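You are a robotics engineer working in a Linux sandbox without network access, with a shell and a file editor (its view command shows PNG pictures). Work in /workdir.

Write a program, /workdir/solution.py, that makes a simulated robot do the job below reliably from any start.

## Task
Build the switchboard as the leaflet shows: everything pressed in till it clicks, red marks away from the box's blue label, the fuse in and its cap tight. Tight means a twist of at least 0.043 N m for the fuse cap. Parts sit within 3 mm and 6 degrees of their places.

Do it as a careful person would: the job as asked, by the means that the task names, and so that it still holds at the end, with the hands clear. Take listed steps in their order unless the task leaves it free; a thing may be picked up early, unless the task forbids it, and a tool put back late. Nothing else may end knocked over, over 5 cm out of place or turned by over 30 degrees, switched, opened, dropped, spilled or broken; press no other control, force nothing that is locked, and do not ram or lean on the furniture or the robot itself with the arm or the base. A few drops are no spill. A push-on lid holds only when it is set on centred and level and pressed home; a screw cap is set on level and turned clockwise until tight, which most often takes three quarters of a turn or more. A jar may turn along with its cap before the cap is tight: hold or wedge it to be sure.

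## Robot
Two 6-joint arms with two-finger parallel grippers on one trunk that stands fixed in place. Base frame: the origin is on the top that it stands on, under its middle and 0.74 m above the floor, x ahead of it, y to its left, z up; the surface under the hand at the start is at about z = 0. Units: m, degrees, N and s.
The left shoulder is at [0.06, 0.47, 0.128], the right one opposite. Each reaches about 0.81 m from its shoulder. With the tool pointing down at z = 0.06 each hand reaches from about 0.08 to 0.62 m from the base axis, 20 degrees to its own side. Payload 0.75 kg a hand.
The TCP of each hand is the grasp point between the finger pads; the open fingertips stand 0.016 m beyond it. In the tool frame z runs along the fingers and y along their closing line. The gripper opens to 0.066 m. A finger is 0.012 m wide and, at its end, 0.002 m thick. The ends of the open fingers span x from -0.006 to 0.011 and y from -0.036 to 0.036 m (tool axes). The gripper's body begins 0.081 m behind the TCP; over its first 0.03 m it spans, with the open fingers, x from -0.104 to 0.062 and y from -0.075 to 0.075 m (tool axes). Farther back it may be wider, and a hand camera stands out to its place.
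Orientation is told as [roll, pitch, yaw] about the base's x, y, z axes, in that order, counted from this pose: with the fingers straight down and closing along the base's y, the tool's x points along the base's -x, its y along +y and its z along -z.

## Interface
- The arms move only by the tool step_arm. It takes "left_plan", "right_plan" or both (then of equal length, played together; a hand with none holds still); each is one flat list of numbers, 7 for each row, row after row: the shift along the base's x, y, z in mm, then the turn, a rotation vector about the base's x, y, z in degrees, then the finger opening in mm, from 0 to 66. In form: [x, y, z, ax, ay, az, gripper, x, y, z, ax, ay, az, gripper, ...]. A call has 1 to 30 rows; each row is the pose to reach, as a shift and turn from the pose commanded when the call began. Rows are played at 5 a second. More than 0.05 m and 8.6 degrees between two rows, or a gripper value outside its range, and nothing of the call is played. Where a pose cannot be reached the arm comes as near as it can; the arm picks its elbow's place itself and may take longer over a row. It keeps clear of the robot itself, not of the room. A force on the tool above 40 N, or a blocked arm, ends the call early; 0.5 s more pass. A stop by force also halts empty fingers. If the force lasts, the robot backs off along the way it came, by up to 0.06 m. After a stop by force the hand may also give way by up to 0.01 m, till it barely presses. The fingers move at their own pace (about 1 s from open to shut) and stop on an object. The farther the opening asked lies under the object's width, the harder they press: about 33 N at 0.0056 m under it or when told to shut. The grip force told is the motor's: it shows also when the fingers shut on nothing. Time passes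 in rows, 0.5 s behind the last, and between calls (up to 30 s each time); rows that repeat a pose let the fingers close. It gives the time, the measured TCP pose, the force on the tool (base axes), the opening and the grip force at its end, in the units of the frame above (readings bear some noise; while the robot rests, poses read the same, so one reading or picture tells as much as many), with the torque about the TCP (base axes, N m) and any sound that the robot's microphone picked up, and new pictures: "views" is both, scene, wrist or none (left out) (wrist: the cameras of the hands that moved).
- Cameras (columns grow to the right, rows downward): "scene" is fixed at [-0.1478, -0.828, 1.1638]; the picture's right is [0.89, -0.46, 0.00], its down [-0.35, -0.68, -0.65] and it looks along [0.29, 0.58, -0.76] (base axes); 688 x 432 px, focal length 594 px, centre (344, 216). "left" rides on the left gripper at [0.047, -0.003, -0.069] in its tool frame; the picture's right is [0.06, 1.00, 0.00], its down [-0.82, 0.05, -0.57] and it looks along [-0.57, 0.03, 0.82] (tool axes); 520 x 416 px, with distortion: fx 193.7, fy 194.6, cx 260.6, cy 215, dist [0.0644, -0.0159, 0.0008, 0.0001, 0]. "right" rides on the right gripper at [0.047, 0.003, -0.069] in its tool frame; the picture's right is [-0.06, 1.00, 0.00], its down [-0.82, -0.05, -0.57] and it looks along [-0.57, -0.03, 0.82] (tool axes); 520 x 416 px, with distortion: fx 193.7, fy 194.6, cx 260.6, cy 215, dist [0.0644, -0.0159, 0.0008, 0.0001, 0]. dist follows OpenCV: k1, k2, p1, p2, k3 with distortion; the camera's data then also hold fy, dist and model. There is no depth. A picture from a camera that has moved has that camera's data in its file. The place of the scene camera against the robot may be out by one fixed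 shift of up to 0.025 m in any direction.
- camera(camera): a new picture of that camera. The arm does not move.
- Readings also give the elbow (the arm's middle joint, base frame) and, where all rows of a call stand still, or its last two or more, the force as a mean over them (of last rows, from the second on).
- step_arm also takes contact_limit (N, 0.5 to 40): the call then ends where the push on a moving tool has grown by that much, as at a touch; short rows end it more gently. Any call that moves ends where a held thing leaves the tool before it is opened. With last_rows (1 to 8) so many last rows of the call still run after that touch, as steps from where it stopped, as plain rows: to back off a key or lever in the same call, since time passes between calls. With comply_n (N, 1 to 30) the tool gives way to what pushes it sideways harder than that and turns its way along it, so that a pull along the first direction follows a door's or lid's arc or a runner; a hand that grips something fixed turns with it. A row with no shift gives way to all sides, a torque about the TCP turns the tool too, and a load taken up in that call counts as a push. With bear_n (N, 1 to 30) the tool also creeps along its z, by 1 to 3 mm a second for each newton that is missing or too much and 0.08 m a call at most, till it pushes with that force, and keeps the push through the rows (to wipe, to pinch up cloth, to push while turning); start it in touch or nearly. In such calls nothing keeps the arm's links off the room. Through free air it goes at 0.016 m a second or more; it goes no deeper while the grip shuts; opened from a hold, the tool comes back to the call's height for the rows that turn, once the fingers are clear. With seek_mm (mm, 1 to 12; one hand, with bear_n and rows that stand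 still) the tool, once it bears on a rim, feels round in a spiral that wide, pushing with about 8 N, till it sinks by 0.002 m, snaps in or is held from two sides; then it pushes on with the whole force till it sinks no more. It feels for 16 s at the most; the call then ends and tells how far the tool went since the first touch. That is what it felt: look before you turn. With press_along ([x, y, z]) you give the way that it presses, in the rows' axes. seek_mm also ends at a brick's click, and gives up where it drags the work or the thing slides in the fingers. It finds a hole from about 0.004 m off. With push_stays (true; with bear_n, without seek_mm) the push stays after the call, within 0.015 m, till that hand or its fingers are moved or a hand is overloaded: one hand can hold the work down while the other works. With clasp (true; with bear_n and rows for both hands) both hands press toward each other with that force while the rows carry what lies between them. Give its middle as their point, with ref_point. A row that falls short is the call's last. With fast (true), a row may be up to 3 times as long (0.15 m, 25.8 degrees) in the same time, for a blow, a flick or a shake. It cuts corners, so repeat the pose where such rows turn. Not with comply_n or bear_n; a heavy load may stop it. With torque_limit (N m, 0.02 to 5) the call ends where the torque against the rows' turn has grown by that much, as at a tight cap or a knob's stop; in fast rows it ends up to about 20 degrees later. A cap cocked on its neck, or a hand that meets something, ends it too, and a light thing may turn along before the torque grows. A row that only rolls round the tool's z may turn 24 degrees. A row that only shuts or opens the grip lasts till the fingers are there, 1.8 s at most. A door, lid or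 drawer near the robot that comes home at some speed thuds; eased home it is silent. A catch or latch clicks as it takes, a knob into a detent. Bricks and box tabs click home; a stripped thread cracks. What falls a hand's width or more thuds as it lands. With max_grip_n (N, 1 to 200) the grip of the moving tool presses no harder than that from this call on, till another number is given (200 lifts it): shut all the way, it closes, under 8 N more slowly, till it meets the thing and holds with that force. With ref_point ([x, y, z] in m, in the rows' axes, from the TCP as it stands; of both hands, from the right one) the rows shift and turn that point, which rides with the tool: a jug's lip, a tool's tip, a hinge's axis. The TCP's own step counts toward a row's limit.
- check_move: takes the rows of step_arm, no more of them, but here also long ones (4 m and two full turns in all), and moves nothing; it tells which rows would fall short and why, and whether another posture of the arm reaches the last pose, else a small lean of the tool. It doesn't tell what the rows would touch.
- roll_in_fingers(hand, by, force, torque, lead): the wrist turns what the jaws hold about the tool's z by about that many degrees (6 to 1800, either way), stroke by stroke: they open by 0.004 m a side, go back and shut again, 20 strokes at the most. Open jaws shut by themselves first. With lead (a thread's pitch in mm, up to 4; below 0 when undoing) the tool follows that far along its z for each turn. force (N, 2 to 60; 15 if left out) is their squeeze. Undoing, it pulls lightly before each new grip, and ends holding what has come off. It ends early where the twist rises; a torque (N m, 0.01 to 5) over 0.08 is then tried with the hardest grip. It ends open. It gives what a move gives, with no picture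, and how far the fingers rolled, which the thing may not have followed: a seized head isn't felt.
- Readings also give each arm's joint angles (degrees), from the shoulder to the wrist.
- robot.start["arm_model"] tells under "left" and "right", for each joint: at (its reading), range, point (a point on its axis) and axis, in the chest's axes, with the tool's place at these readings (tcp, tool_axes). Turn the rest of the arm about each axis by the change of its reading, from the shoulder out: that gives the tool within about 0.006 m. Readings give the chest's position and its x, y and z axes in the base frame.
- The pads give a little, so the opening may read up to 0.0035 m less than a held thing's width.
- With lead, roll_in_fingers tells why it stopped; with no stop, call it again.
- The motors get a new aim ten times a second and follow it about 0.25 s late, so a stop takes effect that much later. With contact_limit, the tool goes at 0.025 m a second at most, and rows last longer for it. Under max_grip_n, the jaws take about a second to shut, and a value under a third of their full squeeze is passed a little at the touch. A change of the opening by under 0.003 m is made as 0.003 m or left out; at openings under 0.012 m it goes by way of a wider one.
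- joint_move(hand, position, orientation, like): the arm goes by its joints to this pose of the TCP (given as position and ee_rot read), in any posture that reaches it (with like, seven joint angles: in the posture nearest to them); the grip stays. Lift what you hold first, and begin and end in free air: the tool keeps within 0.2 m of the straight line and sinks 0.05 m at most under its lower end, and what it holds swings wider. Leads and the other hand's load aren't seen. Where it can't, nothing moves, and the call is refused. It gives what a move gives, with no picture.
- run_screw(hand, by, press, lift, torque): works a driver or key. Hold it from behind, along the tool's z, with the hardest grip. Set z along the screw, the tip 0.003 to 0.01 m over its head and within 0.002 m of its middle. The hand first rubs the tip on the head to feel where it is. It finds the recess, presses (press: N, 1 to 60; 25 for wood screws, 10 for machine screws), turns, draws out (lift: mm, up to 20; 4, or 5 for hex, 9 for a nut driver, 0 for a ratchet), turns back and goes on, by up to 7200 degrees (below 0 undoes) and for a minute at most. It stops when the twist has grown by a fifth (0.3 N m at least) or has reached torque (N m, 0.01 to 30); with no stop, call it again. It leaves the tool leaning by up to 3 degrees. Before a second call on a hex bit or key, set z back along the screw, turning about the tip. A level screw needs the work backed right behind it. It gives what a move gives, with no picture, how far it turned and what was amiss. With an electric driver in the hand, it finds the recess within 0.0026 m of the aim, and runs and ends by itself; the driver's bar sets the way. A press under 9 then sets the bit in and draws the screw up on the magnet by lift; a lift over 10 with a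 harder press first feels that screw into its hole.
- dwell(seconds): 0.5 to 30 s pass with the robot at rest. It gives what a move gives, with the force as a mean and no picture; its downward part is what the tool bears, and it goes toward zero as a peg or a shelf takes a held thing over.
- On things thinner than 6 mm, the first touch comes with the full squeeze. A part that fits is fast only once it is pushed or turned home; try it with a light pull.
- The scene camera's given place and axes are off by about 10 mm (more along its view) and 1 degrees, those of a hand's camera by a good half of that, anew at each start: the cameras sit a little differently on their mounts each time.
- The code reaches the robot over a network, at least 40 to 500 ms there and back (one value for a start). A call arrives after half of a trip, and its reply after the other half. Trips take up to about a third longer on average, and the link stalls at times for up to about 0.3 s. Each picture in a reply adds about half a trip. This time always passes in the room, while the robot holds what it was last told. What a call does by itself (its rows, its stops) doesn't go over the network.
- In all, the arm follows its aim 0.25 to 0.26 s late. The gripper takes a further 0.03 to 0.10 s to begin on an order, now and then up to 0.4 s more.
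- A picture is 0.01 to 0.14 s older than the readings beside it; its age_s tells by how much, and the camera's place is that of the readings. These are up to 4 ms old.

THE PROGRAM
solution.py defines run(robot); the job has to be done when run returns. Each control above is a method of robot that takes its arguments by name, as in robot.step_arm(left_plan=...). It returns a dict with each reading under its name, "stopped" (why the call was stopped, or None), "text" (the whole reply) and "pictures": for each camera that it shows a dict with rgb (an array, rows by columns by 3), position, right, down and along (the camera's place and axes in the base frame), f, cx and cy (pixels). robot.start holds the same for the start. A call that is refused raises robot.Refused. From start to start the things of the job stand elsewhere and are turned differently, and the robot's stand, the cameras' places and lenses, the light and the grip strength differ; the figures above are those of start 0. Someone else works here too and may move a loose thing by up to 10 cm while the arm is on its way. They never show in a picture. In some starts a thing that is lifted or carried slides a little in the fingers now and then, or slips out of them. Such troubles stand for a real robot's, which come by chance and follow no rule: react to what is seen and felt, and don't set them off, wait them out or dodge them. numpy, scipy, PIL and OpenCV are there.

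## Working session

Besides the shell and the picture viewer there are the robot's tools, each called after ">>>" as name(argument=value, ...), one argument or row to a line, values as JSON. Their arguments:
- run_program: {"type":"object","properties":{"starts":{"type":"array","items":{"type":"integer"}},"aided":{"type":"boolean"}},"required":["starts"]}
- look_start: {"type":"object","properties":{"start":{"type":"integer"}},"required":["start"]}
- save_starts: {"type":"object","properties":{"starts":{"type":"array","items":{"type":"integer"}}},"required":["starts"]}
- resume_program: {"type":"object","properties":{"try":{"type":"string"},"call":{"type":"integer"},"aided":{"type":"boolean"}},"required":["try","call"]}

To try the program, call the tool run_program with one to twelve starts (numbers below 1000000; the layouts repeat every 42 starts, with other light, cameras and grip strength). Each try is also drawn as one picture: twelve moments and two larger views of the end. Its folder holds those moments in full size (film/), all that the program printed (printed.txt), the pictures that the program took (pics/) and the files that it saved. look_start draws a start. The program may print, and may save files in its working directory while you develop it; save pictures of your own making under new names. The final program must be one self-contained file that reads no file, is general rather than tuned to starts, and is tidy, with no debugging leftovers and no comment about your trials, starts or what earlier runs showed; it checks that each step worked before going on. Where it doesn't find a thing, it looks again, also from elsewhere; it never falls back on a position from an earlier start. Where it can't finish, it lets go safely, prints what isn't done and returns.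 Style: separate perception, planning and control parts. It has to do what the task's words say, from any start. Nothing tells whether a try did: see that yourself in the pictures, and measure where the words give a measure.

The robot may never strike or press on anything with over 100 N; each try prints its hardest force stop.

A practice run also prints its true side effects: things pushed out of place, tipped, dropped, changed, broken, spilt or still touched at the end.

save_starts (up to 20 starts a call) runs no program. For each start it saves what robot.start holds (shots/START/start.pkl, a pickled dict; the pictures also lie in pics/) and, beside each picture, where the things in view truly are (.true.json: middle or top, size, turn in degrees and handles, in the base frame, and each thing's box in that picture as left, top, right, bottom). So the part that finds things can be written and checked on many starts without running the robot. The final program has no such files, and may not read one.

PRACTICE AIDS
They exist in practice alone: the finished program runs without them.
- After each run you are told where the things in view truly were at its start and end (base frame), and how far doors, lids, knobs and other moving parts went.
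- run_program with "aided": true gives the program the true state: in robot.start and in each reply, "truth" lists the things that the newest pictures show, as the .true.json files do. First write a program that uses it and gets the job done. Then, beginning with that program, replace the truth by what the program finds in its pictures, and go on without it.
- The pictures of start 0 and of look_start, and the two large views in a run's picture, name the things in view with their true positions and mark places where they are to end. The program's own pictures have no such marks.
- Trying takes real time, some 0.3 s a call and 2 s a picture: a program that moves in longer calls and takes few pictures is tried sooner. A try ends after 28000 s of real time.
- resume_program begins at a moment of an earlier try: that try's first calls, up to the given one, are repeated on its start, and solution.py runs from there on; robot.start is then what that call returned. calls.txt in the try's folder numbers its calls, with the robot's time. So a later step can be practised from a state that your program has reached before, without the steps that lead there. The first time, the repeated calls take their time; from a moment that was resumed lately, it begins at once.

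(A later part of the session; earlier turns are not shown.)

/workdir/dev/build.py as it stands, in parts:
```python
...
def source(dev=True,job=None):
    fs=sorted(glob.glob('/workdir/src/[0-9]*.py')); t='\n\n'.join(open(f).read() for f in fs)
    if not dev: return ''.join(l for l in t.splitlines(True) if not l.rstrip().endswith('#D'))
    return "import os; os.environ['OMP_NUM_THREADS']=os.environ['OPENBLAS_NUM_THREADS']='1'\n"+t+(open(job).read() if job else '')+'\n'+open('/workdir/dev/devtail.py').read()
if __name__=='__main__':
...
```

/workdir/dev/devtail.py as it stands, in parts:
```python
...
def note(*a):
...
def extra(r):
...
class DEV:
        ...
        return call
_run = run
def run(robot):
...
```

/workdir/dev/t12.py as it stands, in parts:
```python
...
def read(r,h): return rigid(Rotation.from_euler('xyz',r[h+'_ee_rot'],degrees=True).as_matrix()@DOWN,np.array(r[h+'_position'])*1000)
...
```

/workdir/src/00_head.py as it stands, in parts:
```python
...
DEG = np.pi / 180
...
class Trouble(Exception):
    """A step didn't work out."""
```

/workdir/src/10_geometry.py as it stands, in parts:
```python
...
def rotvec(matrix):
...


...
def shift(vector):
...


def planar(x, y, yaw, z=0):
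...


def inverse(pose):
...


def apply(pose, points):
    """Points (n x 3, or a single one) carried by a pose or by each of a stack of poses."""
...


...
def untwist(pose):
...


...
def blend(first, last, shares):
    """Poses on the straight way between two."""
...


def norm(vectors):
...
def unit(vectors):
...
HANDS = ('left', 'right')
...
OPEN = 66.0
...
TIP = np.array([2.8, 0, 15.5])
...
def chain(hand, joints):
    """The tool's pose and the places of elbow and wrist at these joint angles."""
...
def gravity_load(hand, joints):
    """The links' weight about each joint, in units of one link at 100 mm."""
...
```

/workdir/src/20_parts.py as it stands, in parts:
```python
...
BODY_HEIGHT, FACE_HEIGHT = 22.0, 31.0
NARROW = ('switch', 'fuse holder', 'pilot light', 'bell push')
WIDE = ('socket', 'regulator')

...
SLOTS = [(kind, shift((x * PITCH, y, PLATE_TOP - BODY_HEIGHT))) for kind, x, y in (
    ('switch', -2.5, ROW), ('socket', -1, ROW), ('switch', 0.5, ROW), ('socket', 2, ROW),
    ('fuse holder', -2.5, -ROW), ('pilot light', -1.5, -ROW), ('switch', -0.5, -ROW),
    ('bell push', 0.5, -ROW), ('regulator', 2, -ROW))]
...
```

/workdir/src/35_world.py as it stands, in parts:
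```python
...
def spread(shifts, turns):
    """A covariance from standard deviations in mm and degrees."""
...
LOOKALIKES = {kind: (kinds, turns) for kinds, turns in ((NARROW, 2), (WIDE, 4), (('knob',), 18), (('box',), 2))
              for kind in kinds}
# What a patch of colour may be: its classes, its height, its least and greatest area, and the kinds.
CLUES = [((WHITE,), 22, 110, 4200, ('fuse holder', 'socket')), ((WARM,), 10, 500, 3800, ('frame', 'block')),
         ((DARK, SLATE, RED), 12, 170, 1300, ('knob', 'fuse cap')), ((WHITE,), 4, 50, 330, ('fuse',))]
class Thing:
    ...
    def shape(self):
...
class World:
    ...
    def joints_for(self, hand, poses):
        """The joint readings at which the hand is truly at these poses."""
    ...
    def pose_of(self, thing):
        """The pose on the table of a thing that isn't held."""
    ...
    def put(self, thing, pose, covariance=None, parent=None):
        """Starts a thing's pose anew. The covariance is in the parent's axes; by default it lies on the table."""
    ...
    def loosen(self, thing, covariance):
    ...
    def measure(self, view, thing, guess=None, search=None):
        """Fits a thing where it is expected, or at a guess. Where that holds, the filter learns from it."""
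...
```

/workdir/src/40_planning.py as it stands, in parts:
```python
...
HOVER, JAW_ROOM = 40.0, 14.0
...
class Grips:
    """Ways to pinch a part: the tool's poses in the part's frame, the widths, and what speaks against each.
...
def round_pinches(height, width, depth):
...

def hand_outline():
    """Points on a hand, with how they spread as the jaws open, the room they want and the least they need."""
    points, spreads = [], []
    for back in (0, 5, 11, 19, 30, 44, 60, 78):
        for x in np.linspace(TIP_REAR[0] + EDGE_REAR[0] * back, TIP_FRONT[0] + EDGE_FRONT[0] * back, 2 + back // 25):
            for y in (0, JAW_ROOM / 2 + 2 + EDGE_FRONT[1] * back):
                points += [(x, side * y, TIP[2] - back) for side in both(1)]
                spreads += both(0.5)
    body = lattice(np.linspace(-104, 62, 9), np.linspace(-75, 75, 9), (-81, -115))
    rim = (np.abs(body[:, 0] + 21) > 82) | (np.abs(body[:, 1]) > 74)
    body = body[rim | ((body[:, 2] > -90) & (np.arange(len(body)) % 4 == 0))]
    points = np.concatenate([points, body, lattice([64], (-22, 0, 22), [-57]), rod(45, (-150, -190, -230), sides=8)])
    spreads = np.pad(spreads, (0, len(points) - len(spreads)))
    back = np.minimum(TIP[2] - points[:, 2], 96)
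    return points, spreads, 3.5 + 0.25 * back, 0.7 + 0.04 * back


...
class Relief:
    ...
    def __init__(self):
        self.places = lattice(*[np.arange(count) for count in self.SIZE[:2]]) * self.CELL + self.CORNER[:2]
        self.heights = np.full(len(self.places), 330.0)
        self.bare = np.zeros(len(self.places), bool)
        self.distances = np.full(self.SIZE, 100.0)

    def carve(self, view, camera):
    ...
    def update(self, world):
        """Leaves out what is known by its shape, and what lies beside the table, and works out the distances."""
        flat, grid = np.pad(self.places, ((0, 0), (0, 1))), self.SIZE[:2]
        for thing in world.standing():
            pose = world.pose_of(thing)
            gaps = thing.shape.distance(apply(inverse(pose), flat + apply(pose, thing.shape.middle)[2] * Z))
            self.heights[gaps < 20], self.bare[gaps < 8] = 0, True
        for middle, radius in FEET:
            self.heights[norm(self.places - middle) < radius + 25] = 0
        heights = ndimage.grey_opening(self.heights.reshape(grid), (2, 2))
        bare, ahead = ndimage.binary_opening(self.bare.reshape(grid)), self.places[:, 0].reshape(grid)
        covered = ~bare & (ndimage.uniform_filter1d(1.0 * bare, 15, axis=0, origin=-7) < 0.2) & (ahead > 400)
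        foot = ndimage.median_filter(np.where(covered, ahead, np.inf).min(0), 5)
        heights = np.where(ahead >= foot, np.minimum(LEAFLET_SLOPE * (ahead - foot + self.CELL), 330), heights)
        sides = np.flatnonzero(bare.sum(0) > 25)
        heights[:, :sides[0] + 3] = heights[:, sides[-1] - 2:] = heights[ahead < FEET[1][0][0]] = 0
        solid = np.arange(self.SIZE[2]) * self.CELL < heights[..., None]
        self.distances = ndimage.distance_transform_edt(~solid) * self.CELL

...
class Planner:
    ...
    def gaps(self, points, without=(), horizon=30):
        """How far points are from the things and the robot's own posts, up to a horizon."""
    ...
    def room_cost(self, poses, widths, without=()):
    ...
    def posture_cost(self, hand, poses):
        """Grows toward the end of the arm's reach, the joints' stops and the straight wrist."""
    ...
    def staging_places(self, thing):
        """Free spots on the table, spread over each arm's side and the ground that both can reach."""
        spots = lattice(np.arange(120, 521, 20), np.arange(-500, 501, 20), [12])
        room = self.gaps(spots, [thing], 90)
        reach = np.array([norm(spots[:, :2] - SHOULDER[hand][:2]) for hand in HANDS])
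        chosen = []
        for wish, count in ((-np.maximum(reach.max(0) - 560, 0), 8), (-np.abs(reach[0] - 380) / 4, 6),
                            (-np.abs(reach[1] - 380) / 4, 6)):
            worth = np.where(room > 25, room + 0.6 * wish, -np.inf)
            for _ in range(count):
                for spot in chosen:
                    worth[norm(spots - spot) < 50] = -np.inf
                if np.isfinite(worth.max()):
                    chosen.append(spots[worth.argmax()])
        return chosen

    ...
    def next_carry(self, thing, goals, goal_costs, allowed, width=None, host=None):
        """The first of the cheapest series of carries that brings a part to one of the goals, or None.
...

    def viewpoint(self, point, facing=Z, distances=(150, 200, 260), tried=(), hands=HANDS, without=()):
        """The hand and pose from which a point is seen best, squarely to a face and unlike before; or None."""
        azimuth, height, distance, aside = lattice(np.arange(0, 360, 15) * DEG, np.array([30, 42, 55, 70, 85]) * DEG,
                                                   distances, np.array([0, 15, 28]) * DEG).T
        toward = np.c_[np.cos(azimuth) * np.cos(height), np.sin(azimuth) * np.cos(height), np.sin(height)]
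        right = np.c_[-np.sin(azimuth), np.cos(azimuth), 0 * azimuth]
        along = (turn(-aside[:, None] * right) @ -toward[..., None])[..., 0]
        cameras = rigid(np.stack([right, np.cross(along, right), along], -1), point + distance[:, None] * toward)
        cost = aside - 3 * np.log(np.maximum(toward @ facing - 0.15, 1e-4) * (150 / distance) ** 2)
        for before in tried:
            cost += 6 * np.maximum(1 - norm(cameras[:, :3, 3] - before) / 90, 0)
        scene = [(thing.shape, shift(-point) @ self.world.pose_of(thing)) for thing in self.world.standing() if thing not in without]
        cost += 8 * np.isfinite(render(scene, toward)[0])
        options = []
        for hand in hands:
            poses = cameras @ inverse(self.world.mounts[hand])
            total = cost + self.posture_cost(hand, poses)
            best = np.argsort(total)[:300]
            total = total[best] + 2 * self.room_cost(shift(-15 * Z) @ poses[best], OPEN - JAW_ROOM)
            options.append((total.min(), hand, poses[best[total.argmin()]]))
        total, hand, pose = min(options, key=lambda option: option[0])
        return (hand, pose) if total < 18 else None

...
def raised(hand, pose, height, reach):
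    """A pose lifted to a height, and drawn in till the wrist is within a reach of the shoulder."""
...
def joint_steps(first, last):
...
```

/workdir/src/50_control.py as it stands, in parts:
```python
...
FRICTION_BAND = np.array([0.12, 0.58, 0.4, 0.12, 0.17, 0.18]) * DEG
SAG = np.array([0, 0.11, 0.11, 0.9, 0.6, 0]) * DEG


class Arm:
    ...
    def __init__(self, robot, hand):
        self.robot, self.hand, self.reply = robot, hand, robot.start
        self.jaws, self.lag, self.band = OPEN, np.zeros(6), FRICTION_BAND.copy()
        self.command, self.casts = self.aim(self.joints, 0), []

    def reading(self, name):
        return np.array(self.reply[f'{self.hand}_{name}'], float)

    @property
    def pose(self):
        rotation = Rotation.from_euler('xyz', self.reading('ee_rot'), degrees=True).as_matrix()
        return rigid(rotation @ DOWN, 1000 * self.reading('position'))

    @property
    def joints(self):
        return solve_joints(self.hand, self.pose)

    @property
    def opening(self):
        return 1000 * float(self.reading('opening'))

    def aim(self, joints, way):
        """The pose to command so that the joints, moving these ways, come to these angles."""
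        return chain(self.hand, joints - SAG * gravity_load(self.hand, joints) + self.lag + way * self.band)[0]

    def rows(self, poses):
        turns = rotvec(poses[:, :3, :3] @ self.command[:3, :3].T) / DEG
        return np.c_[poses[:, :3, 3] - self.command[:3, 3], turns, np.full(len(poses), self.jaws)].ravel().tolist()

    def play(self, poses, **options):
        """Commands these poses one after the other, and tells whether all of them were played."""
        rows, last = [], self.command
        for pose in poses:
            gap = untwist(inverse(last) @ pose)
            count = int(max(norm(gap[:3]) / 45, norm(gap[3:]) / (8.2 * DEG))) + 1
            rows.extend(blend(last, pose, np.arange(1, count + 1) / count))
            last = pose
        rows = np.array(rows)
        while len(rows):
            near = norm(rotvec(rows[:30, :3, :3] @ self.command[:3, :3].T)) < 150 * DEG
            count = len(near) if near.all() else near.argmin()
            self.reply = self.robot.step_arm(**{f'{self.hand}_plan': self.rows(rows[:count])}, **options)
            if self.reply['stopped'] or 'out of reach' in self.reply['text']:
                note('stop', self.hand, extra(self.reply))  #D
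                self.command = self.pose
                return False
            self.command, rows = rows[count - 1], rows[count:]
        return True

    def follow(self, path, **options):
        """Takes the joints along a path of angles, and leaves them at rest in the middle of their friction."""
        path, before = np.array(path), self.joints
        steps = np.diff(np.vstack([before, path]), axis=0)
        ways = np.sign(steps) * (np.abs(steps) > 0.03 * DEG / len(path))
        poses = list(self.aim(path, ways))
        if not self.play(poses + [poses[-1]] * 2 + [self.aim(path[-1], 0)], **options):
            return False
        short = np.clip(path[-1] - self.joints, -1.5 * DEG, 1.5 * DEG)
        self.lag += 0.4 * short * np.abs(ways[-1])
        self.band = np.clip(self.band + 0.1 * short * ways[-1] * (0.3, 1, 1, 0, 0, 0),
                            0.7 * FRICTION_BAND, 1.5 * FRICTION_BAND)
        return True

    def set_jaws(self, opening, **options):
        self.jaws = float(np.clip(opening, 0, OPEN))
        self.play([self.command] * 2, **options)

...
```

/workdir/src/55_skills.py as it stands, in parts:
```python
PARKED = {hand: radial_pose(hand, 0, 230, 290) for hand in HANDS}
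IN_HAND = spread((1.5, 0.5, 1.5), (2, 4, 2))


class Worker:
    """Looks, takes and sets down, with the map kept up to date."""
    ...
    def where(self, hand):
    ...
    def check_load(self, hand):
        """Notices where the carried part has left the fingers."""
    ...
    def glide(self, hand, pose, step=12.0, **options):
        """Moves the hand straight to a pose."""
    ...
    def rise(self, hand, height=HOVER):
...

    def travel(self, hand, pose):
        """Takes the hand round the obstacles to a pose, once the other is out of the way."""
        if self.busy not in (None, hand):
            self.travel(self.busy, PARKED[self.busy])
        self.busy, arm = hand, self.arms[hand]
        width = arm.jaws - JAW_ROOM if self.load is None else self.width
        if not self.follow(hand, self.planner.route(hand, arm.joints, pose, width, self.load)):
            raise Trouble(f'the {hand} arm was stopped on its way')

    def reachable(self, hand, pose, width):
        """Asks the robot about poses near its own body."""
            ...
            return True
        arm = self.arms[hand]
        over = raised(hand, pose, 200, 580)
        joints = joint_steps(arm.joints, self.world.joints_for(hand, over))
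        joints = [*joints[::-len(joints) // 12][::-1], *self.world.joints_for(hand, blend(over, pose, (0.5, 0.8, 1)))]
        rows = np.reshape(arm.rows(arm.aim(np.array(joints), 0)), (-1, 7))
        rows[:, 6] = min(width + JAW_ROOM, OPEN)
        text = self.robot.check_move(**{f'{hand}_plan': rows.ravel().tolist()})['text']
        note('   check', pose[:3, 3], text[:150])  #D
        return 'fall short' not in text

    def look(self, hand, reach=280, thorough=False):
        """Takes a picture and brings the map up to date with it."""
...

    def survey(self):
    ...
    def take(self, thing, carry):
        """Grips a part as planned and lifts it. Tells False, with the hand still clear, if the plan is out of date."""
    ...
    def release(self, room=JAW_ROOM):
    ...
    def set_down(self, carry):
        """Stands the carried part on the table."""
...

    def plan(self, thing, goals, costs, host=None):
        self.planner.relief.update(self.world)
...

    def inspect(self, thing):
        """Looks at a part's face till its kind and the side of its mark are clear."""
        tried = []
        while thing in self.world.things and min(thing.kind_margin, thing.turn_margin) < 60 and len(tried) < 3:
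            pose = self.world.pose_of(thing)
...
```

```bash
cd /workdir; python - <<'E'
s=open('src/50_control.py').read()
s=s.replace("SAG = np.array([0, 0.11, 0.11, 0.9, 0.6, 0]) * DEG\n","SAG = np.array([0, 0.11, 0.11, 0.9, 0.6, 0]) * DEG\nSTIFFNESS = np.array([100, 360, 400, 60, 125, 15]) * 1000.0  # N mm per radian\n")
s=s.replace('''    def aim(self, joints, way):
        """The pose to command so that the joints, moving these ways, come to these angles."""
        return chain(self.hand, joints - SAG * gravity_load(self.hand, joints) + self.lag + way * self.band)[0]
''','''    @property
    def force(self):
        return self.reading('wrist_force')

    def aim(self, joints, way):
        """The pose to command so that the joints, moving these ways, come to these angles."""
        load = gravity_load(self.hand, joints)
        band = self.band * np.maximum(1, load / 7.5)
        return chain(self.hand, joints - SAG * load + self.lag + way * band)[0]
''')
s=s.replace('''            if self.reply['stopped'] or''','''            self.clicks += any(word in self.reply['text'] for word in ('snap', 'click'))
            note('    heard', extra(self.reply)) if 'heard' in self.reply['text'] else 0  #D
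            if self.reply['stopped'] or''')
s=s.replace("self.command, self.casts = self.aim(self.joints, 0), []","self.command, self.casts, self.clicks = self.aim(self.joints, 0), [], 0")
s=s.replace("self.lag += 0.4 * short * np.abs(ways[-1])","self.lag += 0.3 * short * np.abs(ways[-1])")
s=s.replace('''    def set_jaws(''','''    def press(self, joints, way, force=np.zeros(3)):
        """Aims the joints at these angles and, through their springs, adds a force at the fingertips."""
        moves = apply(chain(self.hand, joints + 1e-6 * np.eye(6))[0], TIP) - apply(chain(self.hand, joints)[0], TIP)
        pose = self.aim(joints + moves @ force / 1e-6 / STIFFNESS, way)
        return self.play([blend(self.command, pose, 0.5), pose, pose, pose])

    def set_jaws(''')
open('src/50_control.py','w').write(s)

s=open('src/40_planning.py').read()
s=s.replace('''        sides = np.flatnonzero(bare.sum(0) > 25)
''','''        sides = np.flatnonzero(bare.sum(0) > 25)
        self.sides = sides[[0, -1]] * self.CELL + self.CORNER[1]
''').replace("        self.distances = np.full(self.SIZE, 100.0)\n","        self.distances, self.sides = np.full(self.SIZE, 100.0), (-500, 500)\n")
s=s.replace("room = self.gaps(spots, [thing], 90)","room = np.min([self.gaps(spots, [thing], 90), *((spots[:, 1:2] - self.relief.sides) * (1, -1) - 40).T], 0)")
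s=s.replace('''    def viewpoint(self''','''    def poke(self, point, without, hands=HANDS):
        """The hand and pose in which the shut fingertips bear best on a point from above."""
        poses = shift(point) @ POKES
        lean = np.arccos(np.clip(-poses[:, 2, 2], -1, 1))
        cost = (lean / (12 * DEG)) ** 2 + self.room_cost(poses, -JAW_ROOM, without)
        costs = np.array([cost + self.posture_cost(hand, shift(HOVER * Z) @ poses) + 2 * (hand != hands[0]) for hand in hands])
        side, best = np.unravel_index(costs.argmin(), costs.shape)
        if np.isinf(costs.min()):
            raise Trouble('a place to press is out of reach')
        return hands[side], poses[best]

    def viewpoint(self''')
s=s.replace('''

def hand_outline():''','''
POKES = Grips(round_pinches(0, 0, 0)).poses
POKES = POKES[POKES[:, 2, 2] < -0.7]


def hand_outline():''')
open('src/40_planning.py','w').write(s)

s=open('src/55_skills.py').read()
i=s.index("        arm = self.arms[hand]\n        over = raised"); j=s.index("    def look(")
s=s[:i]+'''        arm = self.arms[hand]
        over = raised(hand, pose, 200, 580)
        joints = joint_steps(arm.joints, self.world.joints_for(hand, over))
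        joints = [*joints[::-len(joints) // 20][::-1], *self.world.joints_for(hand, blend(over, pose, (0.5, 0.8, 1)))]
        rows = np.reshape(arm.rows(arm.aim(np.array(joints), 0)), (-1, 7))
        rows[:, 6] = min(width + JAW_ROOM, OPEN)
        text = self.robot.check_move(**{f'{hand}_plan': rows.ravel().tolist()})['text']
        note('   check', pose[:3, 3], text[:250]) if 'short' in text else 0  #D
        return 'body' not in text

'''+s[j:]
s=s.replace('''    def travel(self''','''    def lower(self, hand, pose, limit=6.0, step=3.0):
        """Lets the hand down to a pose in small steps. Tells how far above it something bore it up, or 0."""
        arm, height = self.arms[hand], self.where(hand)[2, 3] - pose[2, 3]
        way = np.sign(self.world.joints_for(hand, pose) - self.world.joints_for(hand, shift(Z) @ pose)) * (0, 1, 1, 0, 1, 0)
        for left in np.linspace(height, 0, int(abs(height) / step) + 2)[1:]:
            arm.press(self.world.joints_for(hand, shift(left * Z) @ pose), way)
            self.check_load(hand)
            if arm.force[2] > limit:
                height = self.where(hand)[2, 3] - pose[2, 3]
                note('   borne', height, arm.force)  #D
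                arm.press(self.world.joints_for(hand, shift(height * Z) @ pose), way)
                return max(height, 0.01)
        return 0

    def bear(self, hand, pose, forces):
        """Bears down with these forces in turn, over the place of a pose. Tells whether something clicked."""
        arm, clicks = self.arms[hand], self.arms[hand].clicks
        way = np.sign(self.world.joints_for(hand, pose) - self.world.joints_for(hand, shift(Z) @ pose)) * (0, 1, 1, 0, 1, 0)
        push = np.zeros(3)
        for force in forces:
            here = shift((self.where(hand)[2, 3] - pose[2, 3]) * Z) @ pose
            push[2] = -force
            went = arm.press(self.world.joints_for(hand, here), way, push)
            note('   bear', force, arm.force, (self.where(hand) - pose)[:3, 3])  #D
            push[:2] += 0.4 * arm.force[:2]
            if arm.clicks > clicks or not went:
                break
        arm.press(self.world.joints_for(hand, shift((self.where(hand)[2, 3] - pose[2, 3]) * Z) @ pose), 0)
        return arm.clicks > clicks

    def travel(self''')
open('src/55_skills.py','w').write(s)

s=open('src/50_control.py').read()
s=s.replace('''        turns = rotvec(poses[:, :3, :3] @ self.command[:3, :3].T) / DEG
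''','''        turns = rotvec(poses[:, :3, :3] @ self.command[:3, :3].T) / DEG
        for last, this in zip(turns, turns[1:]):
            if norm(this - last) > norm(this - 360 * unit(this) - last):
                this -= 360 * unit(this)
''')
open('src/50_control.py','w').write(s)

s=open('dev/devtail.py').read()
s=s.replace("_run = run","""import sys as _sys, types as _types
def mm(T): return untwist(T)/[1,1,1,DEG,DEG,DEG]
def _register():
    m = _types.ModuleType('solmod'); _sys.modules['solmod'] = m
    for k, v in list(globals().items()):
        if isinstance(v, type) and v.__module__ in (__name__, 'solmod', 'builtins') and k[0].isupper():
            try: v.__module__ = 'solmod'; setattr(m, k, v)
            except TypeError: pass
class _P(pickle.Pickler):
    def persistent_id(s, o): return 'robot' if isinstance(o, Tap) else 'view' if isinstance(o, View) else None
def checkpoint(name, state):
    _register(); note('CHECKPOINT', name, 'call', DEV.n)
    with open(f'cp_{name}.pkl', 'wb') as f: _P(f).dump((DEV.n, state))
def restore(path, robot):
    _register()
    class U(pickle.Unpickler):
        def persistent_load(s, p): return robot if p == 'robot' else None
    DEV.n, state = U(open(path, 'rb')).load(); return state
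_run = run""")
open('dev/devtail.py','w').write(s)
E
cat > src/60_job.py <<'E'
# ======================================================================================================
# The job
# ======================================================================================================

SURE = 60
PRESS_FORCES = (8, 14, 19, 24, 28, 32, 35, 35)


class Job:
    """The leaflet's steps, each tried again where it goes wrong."""

    def __init__(self, robot):
        self.worker = Worker(robot)
        self.world, self.planner = self.worker.world, self.worker.planner
        self.fitted = {}

    def loose(self, kinds):
        return [thing for thing in self.world.things if thing.kind in kinds and thing not in self.fitted.values()]

    def choose(self, kind):
        """A loose part that is surely of this kind."""
        worker, stood = self.worker, []
        for _ in range(20):
            parts = self.loose(LOOKALIKES.get(kind, ((kind,),))[0])
            right = [part for part in parts if part.kind == kind and part.kind_margin > SURE / 3]
            parts = right or [part for part in parts if part.kind_margin < SURE]
            if not parts:
                raise Trouble(f'no {kind} found')
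            part = min(parts, key=lambda part: (part is not worker.load, -min(part.kind_margin, part.turn_margin)))
            if min(part.kind_margin, part.turn_margin) < SURE and part is not worker.load:
                worker.inspect(part, SURE)
            if part.kind == kind and min(part.kind_margin, part.turn_margin) > SURE / 2:
                return part
            if part in self.world.things and min(part.kind_margin, part.turn_margin) < SURE / 2:
                worker.bring(part)

    def fit_module(self, number):
        kind, seat = SLOTS[number]
        worker, world = self.worker, self.world
        if number not in self.fitted:
            part = self.choose(kind)
            spins = planar(0, 0, np.arange(part.shape.turns) * np.pi)
            goals = np.array([shift(height * Z) @ seat @ spin for height in (5, 10, 14) for spin in spins])
            goal = worker.bring(part, world.box, goals, np.repeat([0, 0.7, 2], len(spins)))
            hand, stop = part.parent, goal[2, 3] - seat[2, 3]
            worker.align(world.box, shift((BODY_HEIGHT + 5 - stop) * Z) @ goal, 1.0)
            left = worker.lower(hand, worker.hand_for(world.box, shift((12 - stop) * Z) @ goal))
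            if left > 3:
                raise Trouble(f'the {kind} did not go into its slot')
            if stop < 12 and not left:
                worker.lower(hand, worker.hand_for(world.box, shift(1.2 * X) @ goal))
            pose = inverse(world.box.pose) @ worker.release(8)
            note('  let go at', mm(inverse(seat) @ pose))  #D
            self.fitted[number] = part
            world.put(part, shift((1.2 - stop) * Z) @ goal, spread((0.4, 0.4, 5), 0.7), world.box)
            worker.rise(hand, 25)
            world.loosen(world.box, BOX_CREEP)
            note('  rest', world.measure(worker.look(hand), part), mm(inverse(seat) @ part.pose))  #D
        part = self.fitted[number]
        spot = {'switch': (0, 0, 33.5), 'fuse holder': (0, 0, 35.2), 'pilot light': (0, 0, 32), 'bell push': (0, 0, 33.3),
                'regulator': (0, -9, FACE_HEIGHT), 'socket': (0, 0, FACE_HEIGHT)}[kind]
        if not worker.push_home(part, spot, PRESS_FORCES):
            raise Trouble(f'the {kind} did not click')
        note('  seated', mm(inverse(seat) @ part.pose))  #D

    def persist(self, step, *arguments):
        for _ in range(5):
            try:
                return step(*arguments)
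            except Trouble as trouble:
                note('TROUBLE', trouble)  #D
                self.worker.rise(self.worker.busy)
        raise Trouble('gave up')


def run(robot):
    job = Job(robot)
    job.worker.survey()
    checkpoint('survey', job)  #D
    for number in range(len(SLOTS)):
        job.persist(job.fit_module, number)
    checkpoint('modules', job)  #D
E
python - <<'E'
s=open('/workdir/src/55_skills.py').read()
i=s.index("    def plan(self"); j=s.index("    def inspect(")
s=s[:i]+'''    def hand_for(self, host, pose):
        """Where the hand must be for its load to be at a pose in another thing's frame."""
        return self.world.pose_of(host) @ pose @ inverse(self.load.pose)

    def bring(self, thing, host=None, goals=np.zeros((0, 4, 4)), costs=()):
        """Carries a part, with regrips on the table as needed, till it hangs over one of these poses in the
        host's frame, and tells which. Without goals it is stood upright on the table."""
        world, kind = self.world, thing.kind
        for _ in range(14):
            if thing not in world.things or (thing.kind != kind and host):
                raise Trouble(f'the {kind} is not where or what it seemed')
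            self.planner.relief.update(world)
            carry = self.planner.next_carry(thing, world.pose_of(host) @ goals if host else goals, costs,
                                            self.reachable, self.width, host if host is not world.box else None)
            if carry is None:
                raise Trouble(f'no way was found to move the {kind}')
            if self.load is None:
                self.take(thing, carry)
            elif carry.final:
                goal, grip = inverse(world.pose_of(host)) @ carry.target, thing.pose
                self.travel(carry.hand, shift(HOVER * Z) @ self.hand_for(host, goal))
                self.look(carry.hand)
                if norm(untwist(inverse(grip) @ thing.pose)[3:]) < 8 * DEG:
                    return goal
            else:
                self.set_down(carry)
                if host is None and self.load is None and world.pose_of(thing)[2, 2] > 0.99:
                    return None
        raise Trouble(f'the {kind} could not be brought to its place')

    def align(self, host, pose, tolerance):
        """Holds the load at a pose in the host's frame, going by the pictures."""
        hand = self.load.parent
        for attempt in range(5):
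            self.glide(hand, self.hand_for(host, pose))
            miss = untwist(inverse(self.world.pose_of(host) @ pose) @ self.where(hand) @ self.load.pose)
            if attempt == 0 or norm(miss[:2]) < tolerance:
                view = self.look(hand)
                miss = untwist(inverse(self.world.pose_of(host) @ pose) @ self.where(hand) @ self.load.pose)
                note('  align', miss / [1, 1, 1, DEG, DEG, DEG], self.load.seen_in is view, self.world.box.seen_in is view)  #D
                if norm(miss[:2]) < tolerance and norm(miss[3:]) < 1.2 * DEG:
                    return

    def push_home(self, thing, spot, forces):
        """Presses on a spot of a part with the shut fingertips. Tells whether it clicked."""
        world = self.world
        hand, pose = self.planner.poke(apply(world.pose_of(thing), spot), [thing], sorted(HANDS, key=lambda hand: hand != self.busy))
        self.arms[hand].jaws = 0
        self.travel(hand, shift(HOVER * Z) @ pose)
        self.arms[hand].set_jaws(0)
        self.glide(hand, shift(6 * Z) @ pose)
        self.lower(hand, shift(-3 * Z) @ pose, 4)
        clicked = self.bear(hand, pose, forces)
        self.rise(hand)
        self.arms[hand].set_jaws(OPEN)
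        box = world.box.pose  #D
        world.loosen(world.box, BOX_CREEP)
        world.loosen(thing, spread((0.3, 0.3, 3), 0.5))
        world.measure(self.look(hand), thing)
        note('  box crept', mm(inverse(box) @ world.box.pose))  #D
        return clicked

'''+s[j:]
s=s.replace("def inspect(self, thing):","def inspect(self, thing, margin):").replace("thing.turn_margin) < 60 and","thing.turn_margin) < margin and")
s=s.replace("IN_HAND = spread((1.5, 0.5, 1.5), (2, 4, 2))\n","IN_HAND = spread((1.5, 0.5, 1.5), (2, 4, 2))\nBOX_CREEP = spread((2, 2, 0), (0, 0, 1))\n")
open('/workdir/src/55_skills.py','w').write(s)
E
python dev/build.py
```

```text
1888 lines
```

>>> run_program(
  starts=[3,5],
)

```text
start 3: the program ran to its end; ended at 1444 s after 655 calls; force stops 0; side effects: wb bell is still touched; picture: runs/019_start3/film.png
truly, at the start (base frame, m): switchboard box middle [0.35, -0.095, 0.02], turned -90.0 degrees; cartridge fuse middle [0.413, -0.342, 0.021], turned -109.0 degrees; switch module middle [0.563, 0.198, 0.011], turned -147.0 degrees; socket module middle [0.218, -0.518, 0.016], turned -134.0 degrees; switch module middle [0.403, 0.178, 0.011], turned 56.0 degrees; socket module middle [0.273, -0.4, 0.016], turned 172.0 degrees; fuse holder module middle [0.294, 0.107, 0.011], turned 68.0 degrees; pilot light module middle [0.43, 0.047, 0.01], turned -126.0 degrees; switch module middle [0.196, 0.129, 0.011], turned 169.0 degrees; bell push module middle [0.486, -0.025, 0.01], turned -149.0 degrees; fan regulator module middle [0.069, -0.297, 0.021], turned 3.0 degrees; regulator knob middle [0.202, -0.139, 0.008], turned -175.0 degrees; fuse cap middle [0.536, -0.409, 0.009], turned 8.0 degrees; cover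 frame middle [0.173, 0.296, 0.004], turned -55.0 degrees; cover frame middle [0.29, -0.247, 0.004], turned 15.0 degrees; fuse block middle [0.413, -0.342, 0.008], turned -109.0 degrees
truly, at the end (base frame, m): switchboard box middle [0.347, -0.098, 0.02], turned -90.0 degrees; cartridge fuse middle [0.413, -0.342, 0.021], turned -109.0 degrees; switch module middle [0.308, -0.087, 0.036], turned -90.0 degrees; socket module middle [0.386, -0.075, 0.034], turned -90.0 degrees; switch module middle [0.386, -0.041, 0.035], turned -90.0 degrees; socket module middle [0.386, -0.143, 0.034], turned -90.0 degrees; fuse holder module middle [0.307, -0.042, 0.036], turned 90.0 degrees; pilot light module middle [0.308, -0.064, 0.034], turned -90.0 degrees; switch module middle [0.386, -0.109, 0.036], turned -90.0 degrees; bell push module middle [0.309, -0.109, 0.089], turned -90.0 degrees; fan regulator module middle [0.069, -0.297, 0.021], turned 3.0 degrees; regulator knob middle [0.202, -0.139, 0.008], turned -175.0 degrees; fuse cap middle [0.536, -0.409, 0.009], turned 8.0 degrees; cover frame middle [0.173, 0.296, 0.004], turned -55.0 degrees; cover frame middle [0.29, -0.247, 0.004], turned 15.0 degrees; long lamp stem middle [0.26, 0.5, 0.04], turned -90.0 degrees
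Traceback (most recent call last):
  File "solution.py", line 1884, in run
    try: _run(Tap(robot))
         ~~~~^^^^^^^^^^^^
  File "solution.py", line 1835, in run
    job.persist(job.fit_module, number)
    ~~~~~~~~~~~^^^^^^^^^^^^^^^^^^^^^^^^
  File "solution.py", line 1827, in persist
    raise Trouble('gave up')
solmod.Trouble: gave up

start 5: the program ran to its end; ended at 555 s after 253 calls; force stops 0; side effects: none; picture: runs/019_start5/film.png
truly, at the start (base frame, m): switchboard box middle [0.353, 0.07, 0.02], turned 175.0 degrees; cartridge fuse middle [0.347, -0.294, 0.021], turned -79.0 degrees; switch module middle [0.291, 0.268, 0.011], turned 0.0 degrees; socket module middle [0.056, -0.309, 0.016], turned 53.0 degrees; switch module middle [0.065, 0.314, 0.011], turned 156.0 degrees; socket module middle [0.159, -0.228, 0.016], turned -155.0 degrees; fuse holder module middle [0.311, 0.393, 0.011], turned -130.0 degrees; pilot light module middle [0.117, 0.041, 0.01], turned 153.0 degrees; switch module middle [0.175, 0.126, 0.011], turned -63.0 degrees; bell push module middle [0.374, 0.405, 0.01], turned 5.0 degrees; fan regulator module middle [0.253, -0.184, 0.021], turned -44.0 degrees; regulator knob middle [0.215, -0.009, 0.008], turned -176.0 degrees; fuse cap middle [0.232, -0.057, 0.009], turned 136.0 degrees; cover frame middle [0.435, 0.261, 0.004], turned 66.0 degrees; cover frame middle [0.408, -0.158, 0.004], turned -143.0 degrees; switchboard leaflet middle [0.619, 0.055, 0.133], turned -90.0 degrees
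truly, at the end (base frame, m): switchboard box middle [0.353, 0.071, 0.02], turned 175.0 degrees; cartridge fuse middle [0.347, -0.294, 0.021], turned -79.0 degrees; switch module middle [0.406, 0.028, 0.035], turned 176.0 degrees; socket module middle [0.372, 0.03, 0.034], turned 175.0 degrees; switch module middle [0.065, 0.314, 0.011], turned 156.0 degrees; socket module middle [0.159, -0.228, 0.016], turned -155.0 degrees; fuse holder module middle [0.311, 0.393, 0.011], turned -130.0 degrees; pilot light module middle [0.117, 0.041, 0.01], turned 153.0 degrees; switch module middle [0.339, 0.034, 0.035], turned 176.0 degrees; bell push module middle [0.374, 0.405, 0.01], turned 5.0 degrees; fan regulator module middle [0.253, -0.184, 0.021], turned -44.0 degrees; regulator knob middle [0.215, -0.009, 0.008], turned -176.0 degrees; fuse cap middle [0.232, -0.057, 0.009], turned 136.0 degrees; cover frame middle [0.435, 0.261, 0.004], turned 66.0 degrees; cover frame middle [0.408, -0.158, 0.004], turned -143.0 degrees; fuse block middle [0.347, -0.294, 0.008], turned -79.0 degrees
Traceback (most recent call last):
  File "solution.py", line 1884, in run
    try: _run(Tap(robot))
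         ~~~~^^^^^^^^^^^^
  File "solution.py", line 1835, in run
    job.persist(job.fit_module, number)
    ~~~~~~~~~~~^^^^^^^^^^^^^^^^^^^^^^^^
  File "solution.py", line 1827, in persist
    raise Trouble('gave up')
solmod.Trouble: gave up
```

```bash
cd /workdir; sed -n '/CHECKPOINT survey/,$p' runs/019_start3/notes.txt | grep -v "take \|  grip\|  held" | cut -c1-200 | head -330
```

```text
[68 p32] CHECKPOINT survey call 68
[70 p33]   inspect switch 988.84 238.52
[72 p33]   plan switch 16.34 [('l', 0, 32, 2.8), ('l', 12, 52, 1.5), ('r', 12, 0, 0.0), ('r', 1, 0, 0.0)] 11 4
[82 p36]   plan switch 7.86 [('l', 17, 54, 1.9), ('r', 17, 0, 0.0), ('r', 1, 0, 0.0)] 10 3
[87 p37]   set down [-0.07 -0.62  1.23  0.01  0.24 -0.07]
[90 p38]    check [ 121.95 -117.86   35.97] right hand would fall short: row 16, 17 (row 16: the arm would meet the other arm; short by 0.044 m and 0.0 degrees; no clear posture reaches the last pose 
[90 p38]   plan switch 6.00 [('r', 0, 0, 0.0), ('r', 1, 0, 0.0)] 2 2
[99 p41]   plan switch 0.00 [('r', 1, 0, 0.0)] 1 1
[104 p43]   align [-0.62  0.03  1.47  0.13  0.33 -0.22] True True
[112 p43]    borne 8.15 [1.1 0.9 6.6]
[114 p43]   let go at [-0.52  0.45 13.07  0.21  0.42  0.36]
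[116 p44]    measure switch False score 0.35 len 361 in 0.85 shown 0.93 d [ 0.71 -0.31  2.43  1.03  0.59 -1.78]
[116 p44]   rest False [ 0.  -0.   1.2  0.   0.   0. ]
[120 p44]    borne 14.82 [ 0.8 -0.2  5.4]
[122 p44]    bear 8 [0.5 0.1 5.7] [ 1.12 -0.76  6.6 ]
[123 p44]    bear 14 [ 0.1  0.  13.4] [ 1.52 -0.16  3.8 ]
[124 p44]     heard heard: snap
[124 p44]    bear 19 [ 3.8  5.6 16.4] [ 2.13 -0.38 -1.99]
[128 p45]   box crept [ 1.07 -1.11  0.    0.    0.    0.04]
[128 p45]   seated [ 0.06 -0.23 -0.27  0.03 -0.07 -0.06]
[129 p45]    check [ 221.33 -514.4    35.56] right hand would fall short: row 18 (row 18: the arm would meet the robot's body; short by 0.007 m and 0.0 degrees; no clear posture reaches the last pose 
[130 p45]   plan socket 10.34 [('r', 0, 14, 2.0), ('r', 1, 15, 2.3)] 2 4
[138 p48]   plan socket 2.52 [('r', 1, 15, 1.8)] 1 1
[142 p50]   align [ 0.77 -0.41 -2.38 -0.25 -0.29  0.15] True True
[149 p50]   let go at [ 0.91 -0.7   8.52 -0.06 -0.28 -0.01]
[151 p51]   rest True [ 0.02 -0.04  0.87  0.    0.06 -0.37]
[160 p51]    borne 3.26 [1.4 0.6 9. ]
[162 p51]    bear 8 [-1.  -0.7  7.8] [-1.36 -0.21  0.36]
[163 p51]    bear 14 [-0.1  0.5 13.4] [-1.26 -0.31  0.26]
[164 p51]     heard heard: snap
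[164 p51]    bear 19 [-0.4 -0.8 16.5] [-1.16 -0.12 -0.85]
[168 p52]   box crept [-0.22  0.16  0.   -0.   -0.   -0.03]
[168 p52]   seated [-0.08 -0.01 -0.31  0.02  0.65 -0.32]
[171 p53]   inspect switch 296.30 105.31
[173 p53]   plan switch 14.42 [('l', 0, 32, 0.9), ('l', 4, 52, 1.5), ('r', 4, 0, 0.0), ('r', 1, 0, 0.0)] 10 4
[184 p56]   plan switch 7.61 [('l', 5, 53, 1.6), ('r', 5, 0, 0.0), ('r', 1, 0, 0.0)] 9 3
[190 p57]   set down [-0.44  0.33 -0.09 -0.31 -0.11  0.05]
[193 p58]    check [122.04  61.66  35.94] right hand would fall short: row 16, 17 (row 16: the arm would meet the other arm; short by 0.028 m and 0.0 degrees; no clear posture reaches the last pose fr
[193 p58]   plan switch 6.00 [('r', 0, 0, 0.0), ('r', 1, 0, 0.0)] 2 2
[204 p61]   plan switch 0.00 [('r', 1, 0, 0.0)] 1 1
[209 p63]   align [ 1.35  0.4   0.36 -0.13  0.12 -0.21] True True
[211 p64]   align [ 0.41  0.18  0.76 -0.08  0.05 -0.21] True True
[222 p64]   let go at [0.32 0.09 7.64 0.19 0.36 0.09]
[224 p65]   rest True [ 0.15  0.01  7.52  0.01 -0.36 -0.02]
[229 p65]    borne 3.13 [0.  0.1 5.3]
[231 p65]    bear 8 [-2.6 -2.6  9.8] [-0.38 -1.17 -1.08]
[232 p65]    bear 14 [ 0.2  0.3 14.1] [-0.28 -1.07 -2.28]
[233 p65]     heard heard: snap
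[233 p65]    bear 19 [ 1.3  2.1 13.1] [-1.39 -1.4  -7.1 ]
[237 p66]   box crept [-0.09 -0.17  0.   -0.   -0.    0.05]
[237 p66]   seated [ 0.03  0.04  0.51 -0.15 -0.32  0.29]
[238 p66]   plan socket 6.00 [('r', 0, 0, 0.0), ('r', 1, 0, 0.0)] 2 2
[248 p69]   plan socket 0.00 [('r', 1, 0, 0.0)] 1 1
[253 p71]   align [ 0.6   0.01  0.91  0.1  -0.13 -0.17] True True
[262 p71]   let go at [ 0.18 -0.46  4.94 -0.03  0.09  0.04]
[264 p72]   rest True [-0.07 -0.06  0.88  0.03  0.53  0.05]
[270 p72]    borne 3.37 [-1.3 -0.7  7. ]
[272 p72]    bear 8 [-1.2 -0.4  8.7] [-0.18 -0.01  0.27]
[273 p72]    bear 14 [-2.4 -1.6 13.1] [-0.17 -0.01  0.07]
[274 p72]    bear 19 [ 1.3  1.2 16.7] [-0.27 -0.02 -0.03]
[275 p72]     heard heard: snap
[275 p72]    bear 24 [ 2.   1.6 22.9] [-0.37 -0.02 -1.03]
[279 p73]   box crept [-0.15 -0.02  0.   -0.   -0.    0.03]
[279 p73]   seated [-0.22 -0.09 -0.3  -0.08  1.02  0.06]
[283 p73]   plan fuse holder 20.05 [('l', 0, 2, 0.0), ('l', 5, 2, 0.0), ('l', 5, 32, 0.5), ('l', 4, 52, 1.5), ('r', 4, 0, 0.0), ('r', 1, 0, 0.0)] 42 6
[297 p76]   plan fuse holder 14.04 [('l', 6, 2, 0.0), ('l', 6, 32, 0.5), ('l', 5, 52, 1.5), ('r', 5, 0, 0.0), ('r', 1, 0, 0.0)] 26 5
[302 p77]   set down [0.16 0.15 0.51 0.03 0.13 0.34]
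[305 p78]    check [122.42  61.4   36.  ] right hand would fall short: row 14, 15, 16, 17, 18 (row 14: the arm would meet the other arm; short by 0.021 m and 1.0 degrees; no clear posture reaches the 
[307 p78]   plan fuse holder 14.04 [('l', 0, 32, 0.5), ('l', 4, 52, 1.5), ('r', 4, 0, 0.0), ('r', 1, 0, 0.0)] 7 4
[317 p81]    check [122.42  61.4   36.  ] right hand would fall short: row 16, 17, 18 (row 16: the arm would meet the other arm; short by 0.016 m and 0.0 degrees; no clear posture reaches the last pos
[317 p81]   plan fuse holder 7.55 [('l', 5, 52, 1.5), ('r', 5, 0, 0.0), ('r', 1, 0, 0.0)] 6 3
[323 p82]   set down [ 0.58  1.48  1.19  0.44 -0.05  0.09]
[326 p83]    check [122.84  59.34  35.94] right hand would fall short: row 16, 17 (row 16: the arm would meet the other arm; short by 0.034 m and 0.0 degrees; no clear posture reaches the last pose fr
[326 p83]   plan fuse holder 6.00 [('r', 0, 0, 0.0), ('r', 1, 0, 0.0)] 2 2
[337 p86]   plan fuse holder 0.01 [('r', 1, 0, 0.0)] 1 1
[341 p88]   align [-2.53  0.73  2.75  0.39  1.43 -0.12] True True
[344 p89]   align [-0.42  0.02 -0.71  0.02  0.6   0.36] True True
[352 p89]    borne 3.39 [0.2 0.3 6.6]
[354 p89]   let go at [-0.64 -0.66  8.27  0.11  0.51  0.14]
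[356 p90]   rest True [-0.21 -0.22  8.44  0.32  0.19  0.11]
[364 p90]    borne 3.11 [-0.4 -0.3  5.1]
[366 p90]    bear 8 [0.3 1.3 6.1] [-0.3  -0.27 -2.11]
[367 p90]    bear 14 [-1.1 -1.3 12.6] [-0.09 -0.07 -4.79]
[368 p90]     heard heard: snap
[368 p90]    bear 19 [ 2.6  3.5 16.8] [ 0.2  -0.17 -8.9 ]
[372 p91]   box crept [ 0.01 -0.   -0.    0.    0.    0.06]
[372 p91]   seated [-0.27 -0.28  0.31  0.36  0.44  0.11]
[374 p91]   plan pilot light 19.34 [('l', 0, 40, 4.4), ('l', 4, 45, 2.5), ('r', 4, 0, 0.0), ('r', 1, 0, 0.4)] 16 4
[379 p93]    measure pilot light False score 0.72 len 535 in 0.22 shown 1.00 d [ 0.2   0.14 -0.74 -0.04  0.13  0.07]
[383 p94]    measure pilot light False score 0.80 len 398 in 0.35 shown 0.84 d [-0.09 -0.04 -0.57  0.24  0.14 -0.1 ]
[385 p94]   plan pilot light 9.05 [('l', 5, 45, 2.7), ('r', 5, 0, 0.0), ('r', 1, 0, 0.3)] 15 3
[391 p95]   set down [-0.04 -1.53 -0.32 -0.69 -0.13  0.06]
[394 p96]    check [122.36  61.95  35.98] right hand would fall short: row 17, 18 (row 17: the arm would meet the other arm; short by 0.027 m and 0.0 degrees; no clear posture reaches the last pose fr
[394 p96]   plan pilot light 6.34 [('r', 0, 0, 0.0), ('r', 1, 0, 0.3)] 2 2
[406 p99]   plan pilot light 0.11 [('r', 1, 0, 0.1)] 1 1
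[411 p101]   align [-0.18  0.64  0.27  0.04 -0.78  0.08] True True
[417 p101]    borne 1.03 [-0.8 -0.9  7. ]
[419 p101]   let go at [  -0.25    0.57   12.84   -0.14    0.21 -179.98]
[421 p102]    measure pilot light False score 0.40 len 330 in 0.59 shown 0.90 d [-0.46  0.1   1.78 -0.93 -0.57 -1.72]
[421 p102]   rest False [  0.    0.    1.2  -0.    0.  180. ]
[425 p102]    borne 10.21 [ 0.1 -0.3  6.4]
[427 p102]    bear 8 [1.6 0.5 9.3] [ 3.32 -0.83  6.2 ]
[428 p102]    bear 14 [ 1.8  1.  14.8] [ 3.72 -0.82  4.71]
[429 p102]     heard heard: snap
[429 p102]    bear 19 [ 2.3  4.4 12.9] [ 3.63 -0.94 -0.9 ]
[433 p103]   box crept [ 0.48 -0.56 -0.    0.    0.    0.26]
[433 p103]   seated [  -0.04   -0.25   -1.12   -1.78    0.22 -179.97]
[436 p104]   inspect switch 14.55 22.80
[438 p105]   inspect switch 30.95 25.26
[440 p106]   inspect switch 49.62 36.99
[442 p106]   plan switch 24.97 [('l', 0, 9, 0.5), ('l', 13, 9, 0.5), ('l', 13, 32, 0.5), ('l', 4, 52, 1.5), ('r', 4, 0, 0.0), ('r', 1, 0, 0.0)] 27 6
[453 p109]   plan switch 14.08 [('l', 19, 9, 0.0), ('l', 19, 32, 0.5), ('l', 5, 52, 1.5), ('r', 5, 0, 0.0), ('r', 1, 0, 0.0)] 26 5
[459 p110]   set down [ 0.04 -0.55 -0.5   0.05 -0.13  0.27]
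[463 p111]    check [122.42  61.4   36.  ] right hand would fall short: row 15, 16, 17 (row 15: the arm would meet the other arm; short by 0.077 m and 0.0 degrees; another posture of the arm reaches t
[463 p111]   plan switch 14.04 [('l', 0, 32, 0.5), ('l', 4, 52, 1.5), ('r', 4, 0, 0.0), ('r', 1, 0, 0.0)] 13 4
[474 p114]    check [122.42  61.4   36.  ] right hand would fall short: row 13, 14, 15, 16, 17 (row 13: the arm would meet the other arm; short by 0.057 m and 2.0 degrees; no clear posture reaches the
[474 p114]   plan switch 7.79 [('l', 5, 53, 1.8), ('r', 5, 0, 0.0), ('r', 1, 0, 0.0)] 7 3
[479 p115]   set down [-0.92 -1.21  1.56 -0.44  0.19  0.06]
[482 p116]    check [122.64  59.27  35.87] right hand would fall short: row 16, 17 (row 16: the arm would meet the other arm; short by 0.031 m and 0.0 degrees; no clear posture reaches the last pose f
[482 p116]   plan switch 6.00 [('r', 0, 0, 0.0), ('r', 1, 0, 0.0)] 2 2
[494 p119]   plan switch 0.18 [('r', 1, 0, 0.2)] 1 1
[499 p121]   align [-1.9   2.24 -0.72  0.46  4.06  0.05] True True
[501 p122]   align [-0.48 -0.61 -1.6   0.11  1.37 -0.33] True False
[504 p123]   align [-0.96  0.56  0.28  0.16  0.99 -0.01] True False
[512 p123]    borne 9.94 [-0.6  0.2  8.3]
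[514 p123]   let go at [-1.66 -0.39 14.95  0.23  0.2   0.32]
[516 p124]   rest True [-0.19 -0.39 14.43  0.52 -0.81 -0.13]
[522 p124]    borne 3.52 [-0.3 -1.   4.5]
[524 p124]    bear 8 [1.  0.3 4.4] [-0.83 -1.69 -4.29]
[525 p124]    bear 14 [-0.2 -0.7 11. ] [-0.35 -1.31 -8.71]
[526 p124]     heard heard: snap
[526 p124]    bear 19 [ 0.7  2.3 11.4] [  0.24  -1.8  -14.39]
[530 p125]    measure switch False score 0.43 len 288 in 0.81 shown 0.95 d [ 0.52 -0.95 -5.93  0.56  0.43  0.48]
[530 p125]   box crept [ 0.35  0.09 -0.    0.    0.    0.  ]
[530 p125]   seated [-0.19 -0.4  14.44  0.52 -0.81 -0.13]
[532 p125]   plan bell push 24.18 [('r', 0, 12, 2.9), ('r', 13, 12, 0.1), ('l', 13, 32, 0.5), ('l', 4, 52, 1.5), ('r', 4, 7, 0.0), ('r', 1, 7, 1.1)] 30 6
[546 p128]   plan bell push 17.02 [('r', 19, 15, 1.8), ('l', 19, 32, 0.5), ('l', 5, 52, 1.5), ('r', 5, 7, 0.0), ('r', 1, 7, 1.1)] 31 5
[551 p129]   set down [ 0.82  0.41  0.21 -0.06 -0.02 -0.37]
[554 p130]    check [125.05  62.92  34.5 ] left hand would fall short: row 17, 18, 19, 20, 21, 22, 23 (row 17: the arm would meet the other arm; short by 0.025 m and 7.0 degrees; no clear posture reac
[555 p130]   plan bell push 15.22 [('l', 0, 32, 0.5), ('l', 4, 52, 1.5), ('r', 4, 7, 0.0), ('r', 1, 7, 1.1)] 10 4
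[568 p133]   plan bell push 8.87 [('l', 5, 53, 1.7), ('r', 5, 7, 0.0), ('r', 1, 7, 1.1)] 9 3
[574 p134]   set down [ 0.44 -0.28  1.61 -0.12 -0.08  0.21]
[577 p135]    check [123.92  61.76  35.48] right hand would fall short: row 16, 17 (row 16: the arm would meet the other arm; short by 0.047 m and 0.0 degrees; no clear posture reaches the last pose f
[577 p135]   plan bell push 7.17 [('r', 0, 7, 0.0), ('r', 1, 7, 1.1)] 2 2
[590 p138]   plan bell push 0.93 [('r', 1, 7, 0.9)] 1 1
[590 p138]   route [76.0, 78.3, 14.2, 15.2, 186.1, 171.1, 180.5]
[595 p140]   align [ 1.62  0.23 -0.33 -0.08 -0.33 -0.01] True False
[599 p141]   align [ 0.38  0.75  0.49  0.15 -0.72 -0.15] True False
[602 p141]    borne 8.71 [-1.6 -2.   8.5]
[603 p141] TROUBLE the bell push did not go into its slot
[604 p141]   plan bell push 0.93 [('r', 1, 9, 0.9)] 1 1
[604 p141]   route [13.5, 27.7, 13.8, 14.0, 14.2, 14.2, 15.5]
[608 p143]   align [-0.7   1.21  1.23  0.11 -0.33  0.08] True False
[610 p144]   align [-0.6  -0.26  0.6   0.51 -2.95  0.35] True False
[612 p145]   align [-0.73 -0.62  0.4   0.05 -0.33  0.01] True False
[617 p145]    borne 4.52 [-0.8 -2.9  8.2]
[618 p145] TROUBLE the bell push did not go into its slot
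[619 p145]   plan bell push 1.80 [('r', 1, 13, 1.1)] 1 1
[619 p145]   route [9.8, 20.3, 9.9, 10.1, 10.2, 10.4, 10.8]
[623 p147]   align [ 0.32 -0.27 -0.11 -0.18  0.28 -0.  ] True False
[627 p147]    borne 5.37 [-0.3 -1.9  7.9]
[628 p147] TROUBLE the bell push did not go into its slot
[629 p147]   plan bell push 1.71 [('r', 1, 13, 1.0)] 1 1
[629 p147]   route [9.8, 20.2, 9.9, 10.1, 10.2, 10.4, 10.8]
[633 p149]   align [ 1.33 -1.91 -0.55 -0.09  0.16  0.01] True False
[636 p150]   align [ 0.26 -0.56  0.27 -0.05  0.38 -0.03] True False
[641 p150]    borne 4.91 [-3.3 -3.   7.8]
[642 p150] TROUBLE the bell push did not go into its slot
[643 p150]   plan bell push 1.63 [('r', 1, 12, 0.9)] 1 1
[643 p150]   route [9.8, 20.2, 9.9, 10.1, 10.2, 10.4, 10.9]
[647 p152]   align [ 2.16 -1.6  -1.52  0.02 -0.08 -0.01] True False
[649 p153]   align [-0.73 -0.23 -1.83 -0.17  0.16  0.01] True False
[653 p153]    borne 5.25 [-2.1 -3.   7.2]
[654 p153] TROUBLE the bell push did not go into its slot
[655 p153] CRASH Traceback (most recent call last):
  File "solution.py", line 1884, in run
    try: _run(Tap(robot))
         ~~~~^^^^^^^^^^^^
  File "solution.py", line 1835, in run
    job.persist(job.fit_module, number)
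    ~~~~~~~~~~~^^^^^^^^^^^^^^^^^^^^^^^^
  File "solution.py", line 1827, in persist
    raise Trouble('gave up')
solmod.Trouble: gave up

[655 p153] cpu 82.00
```

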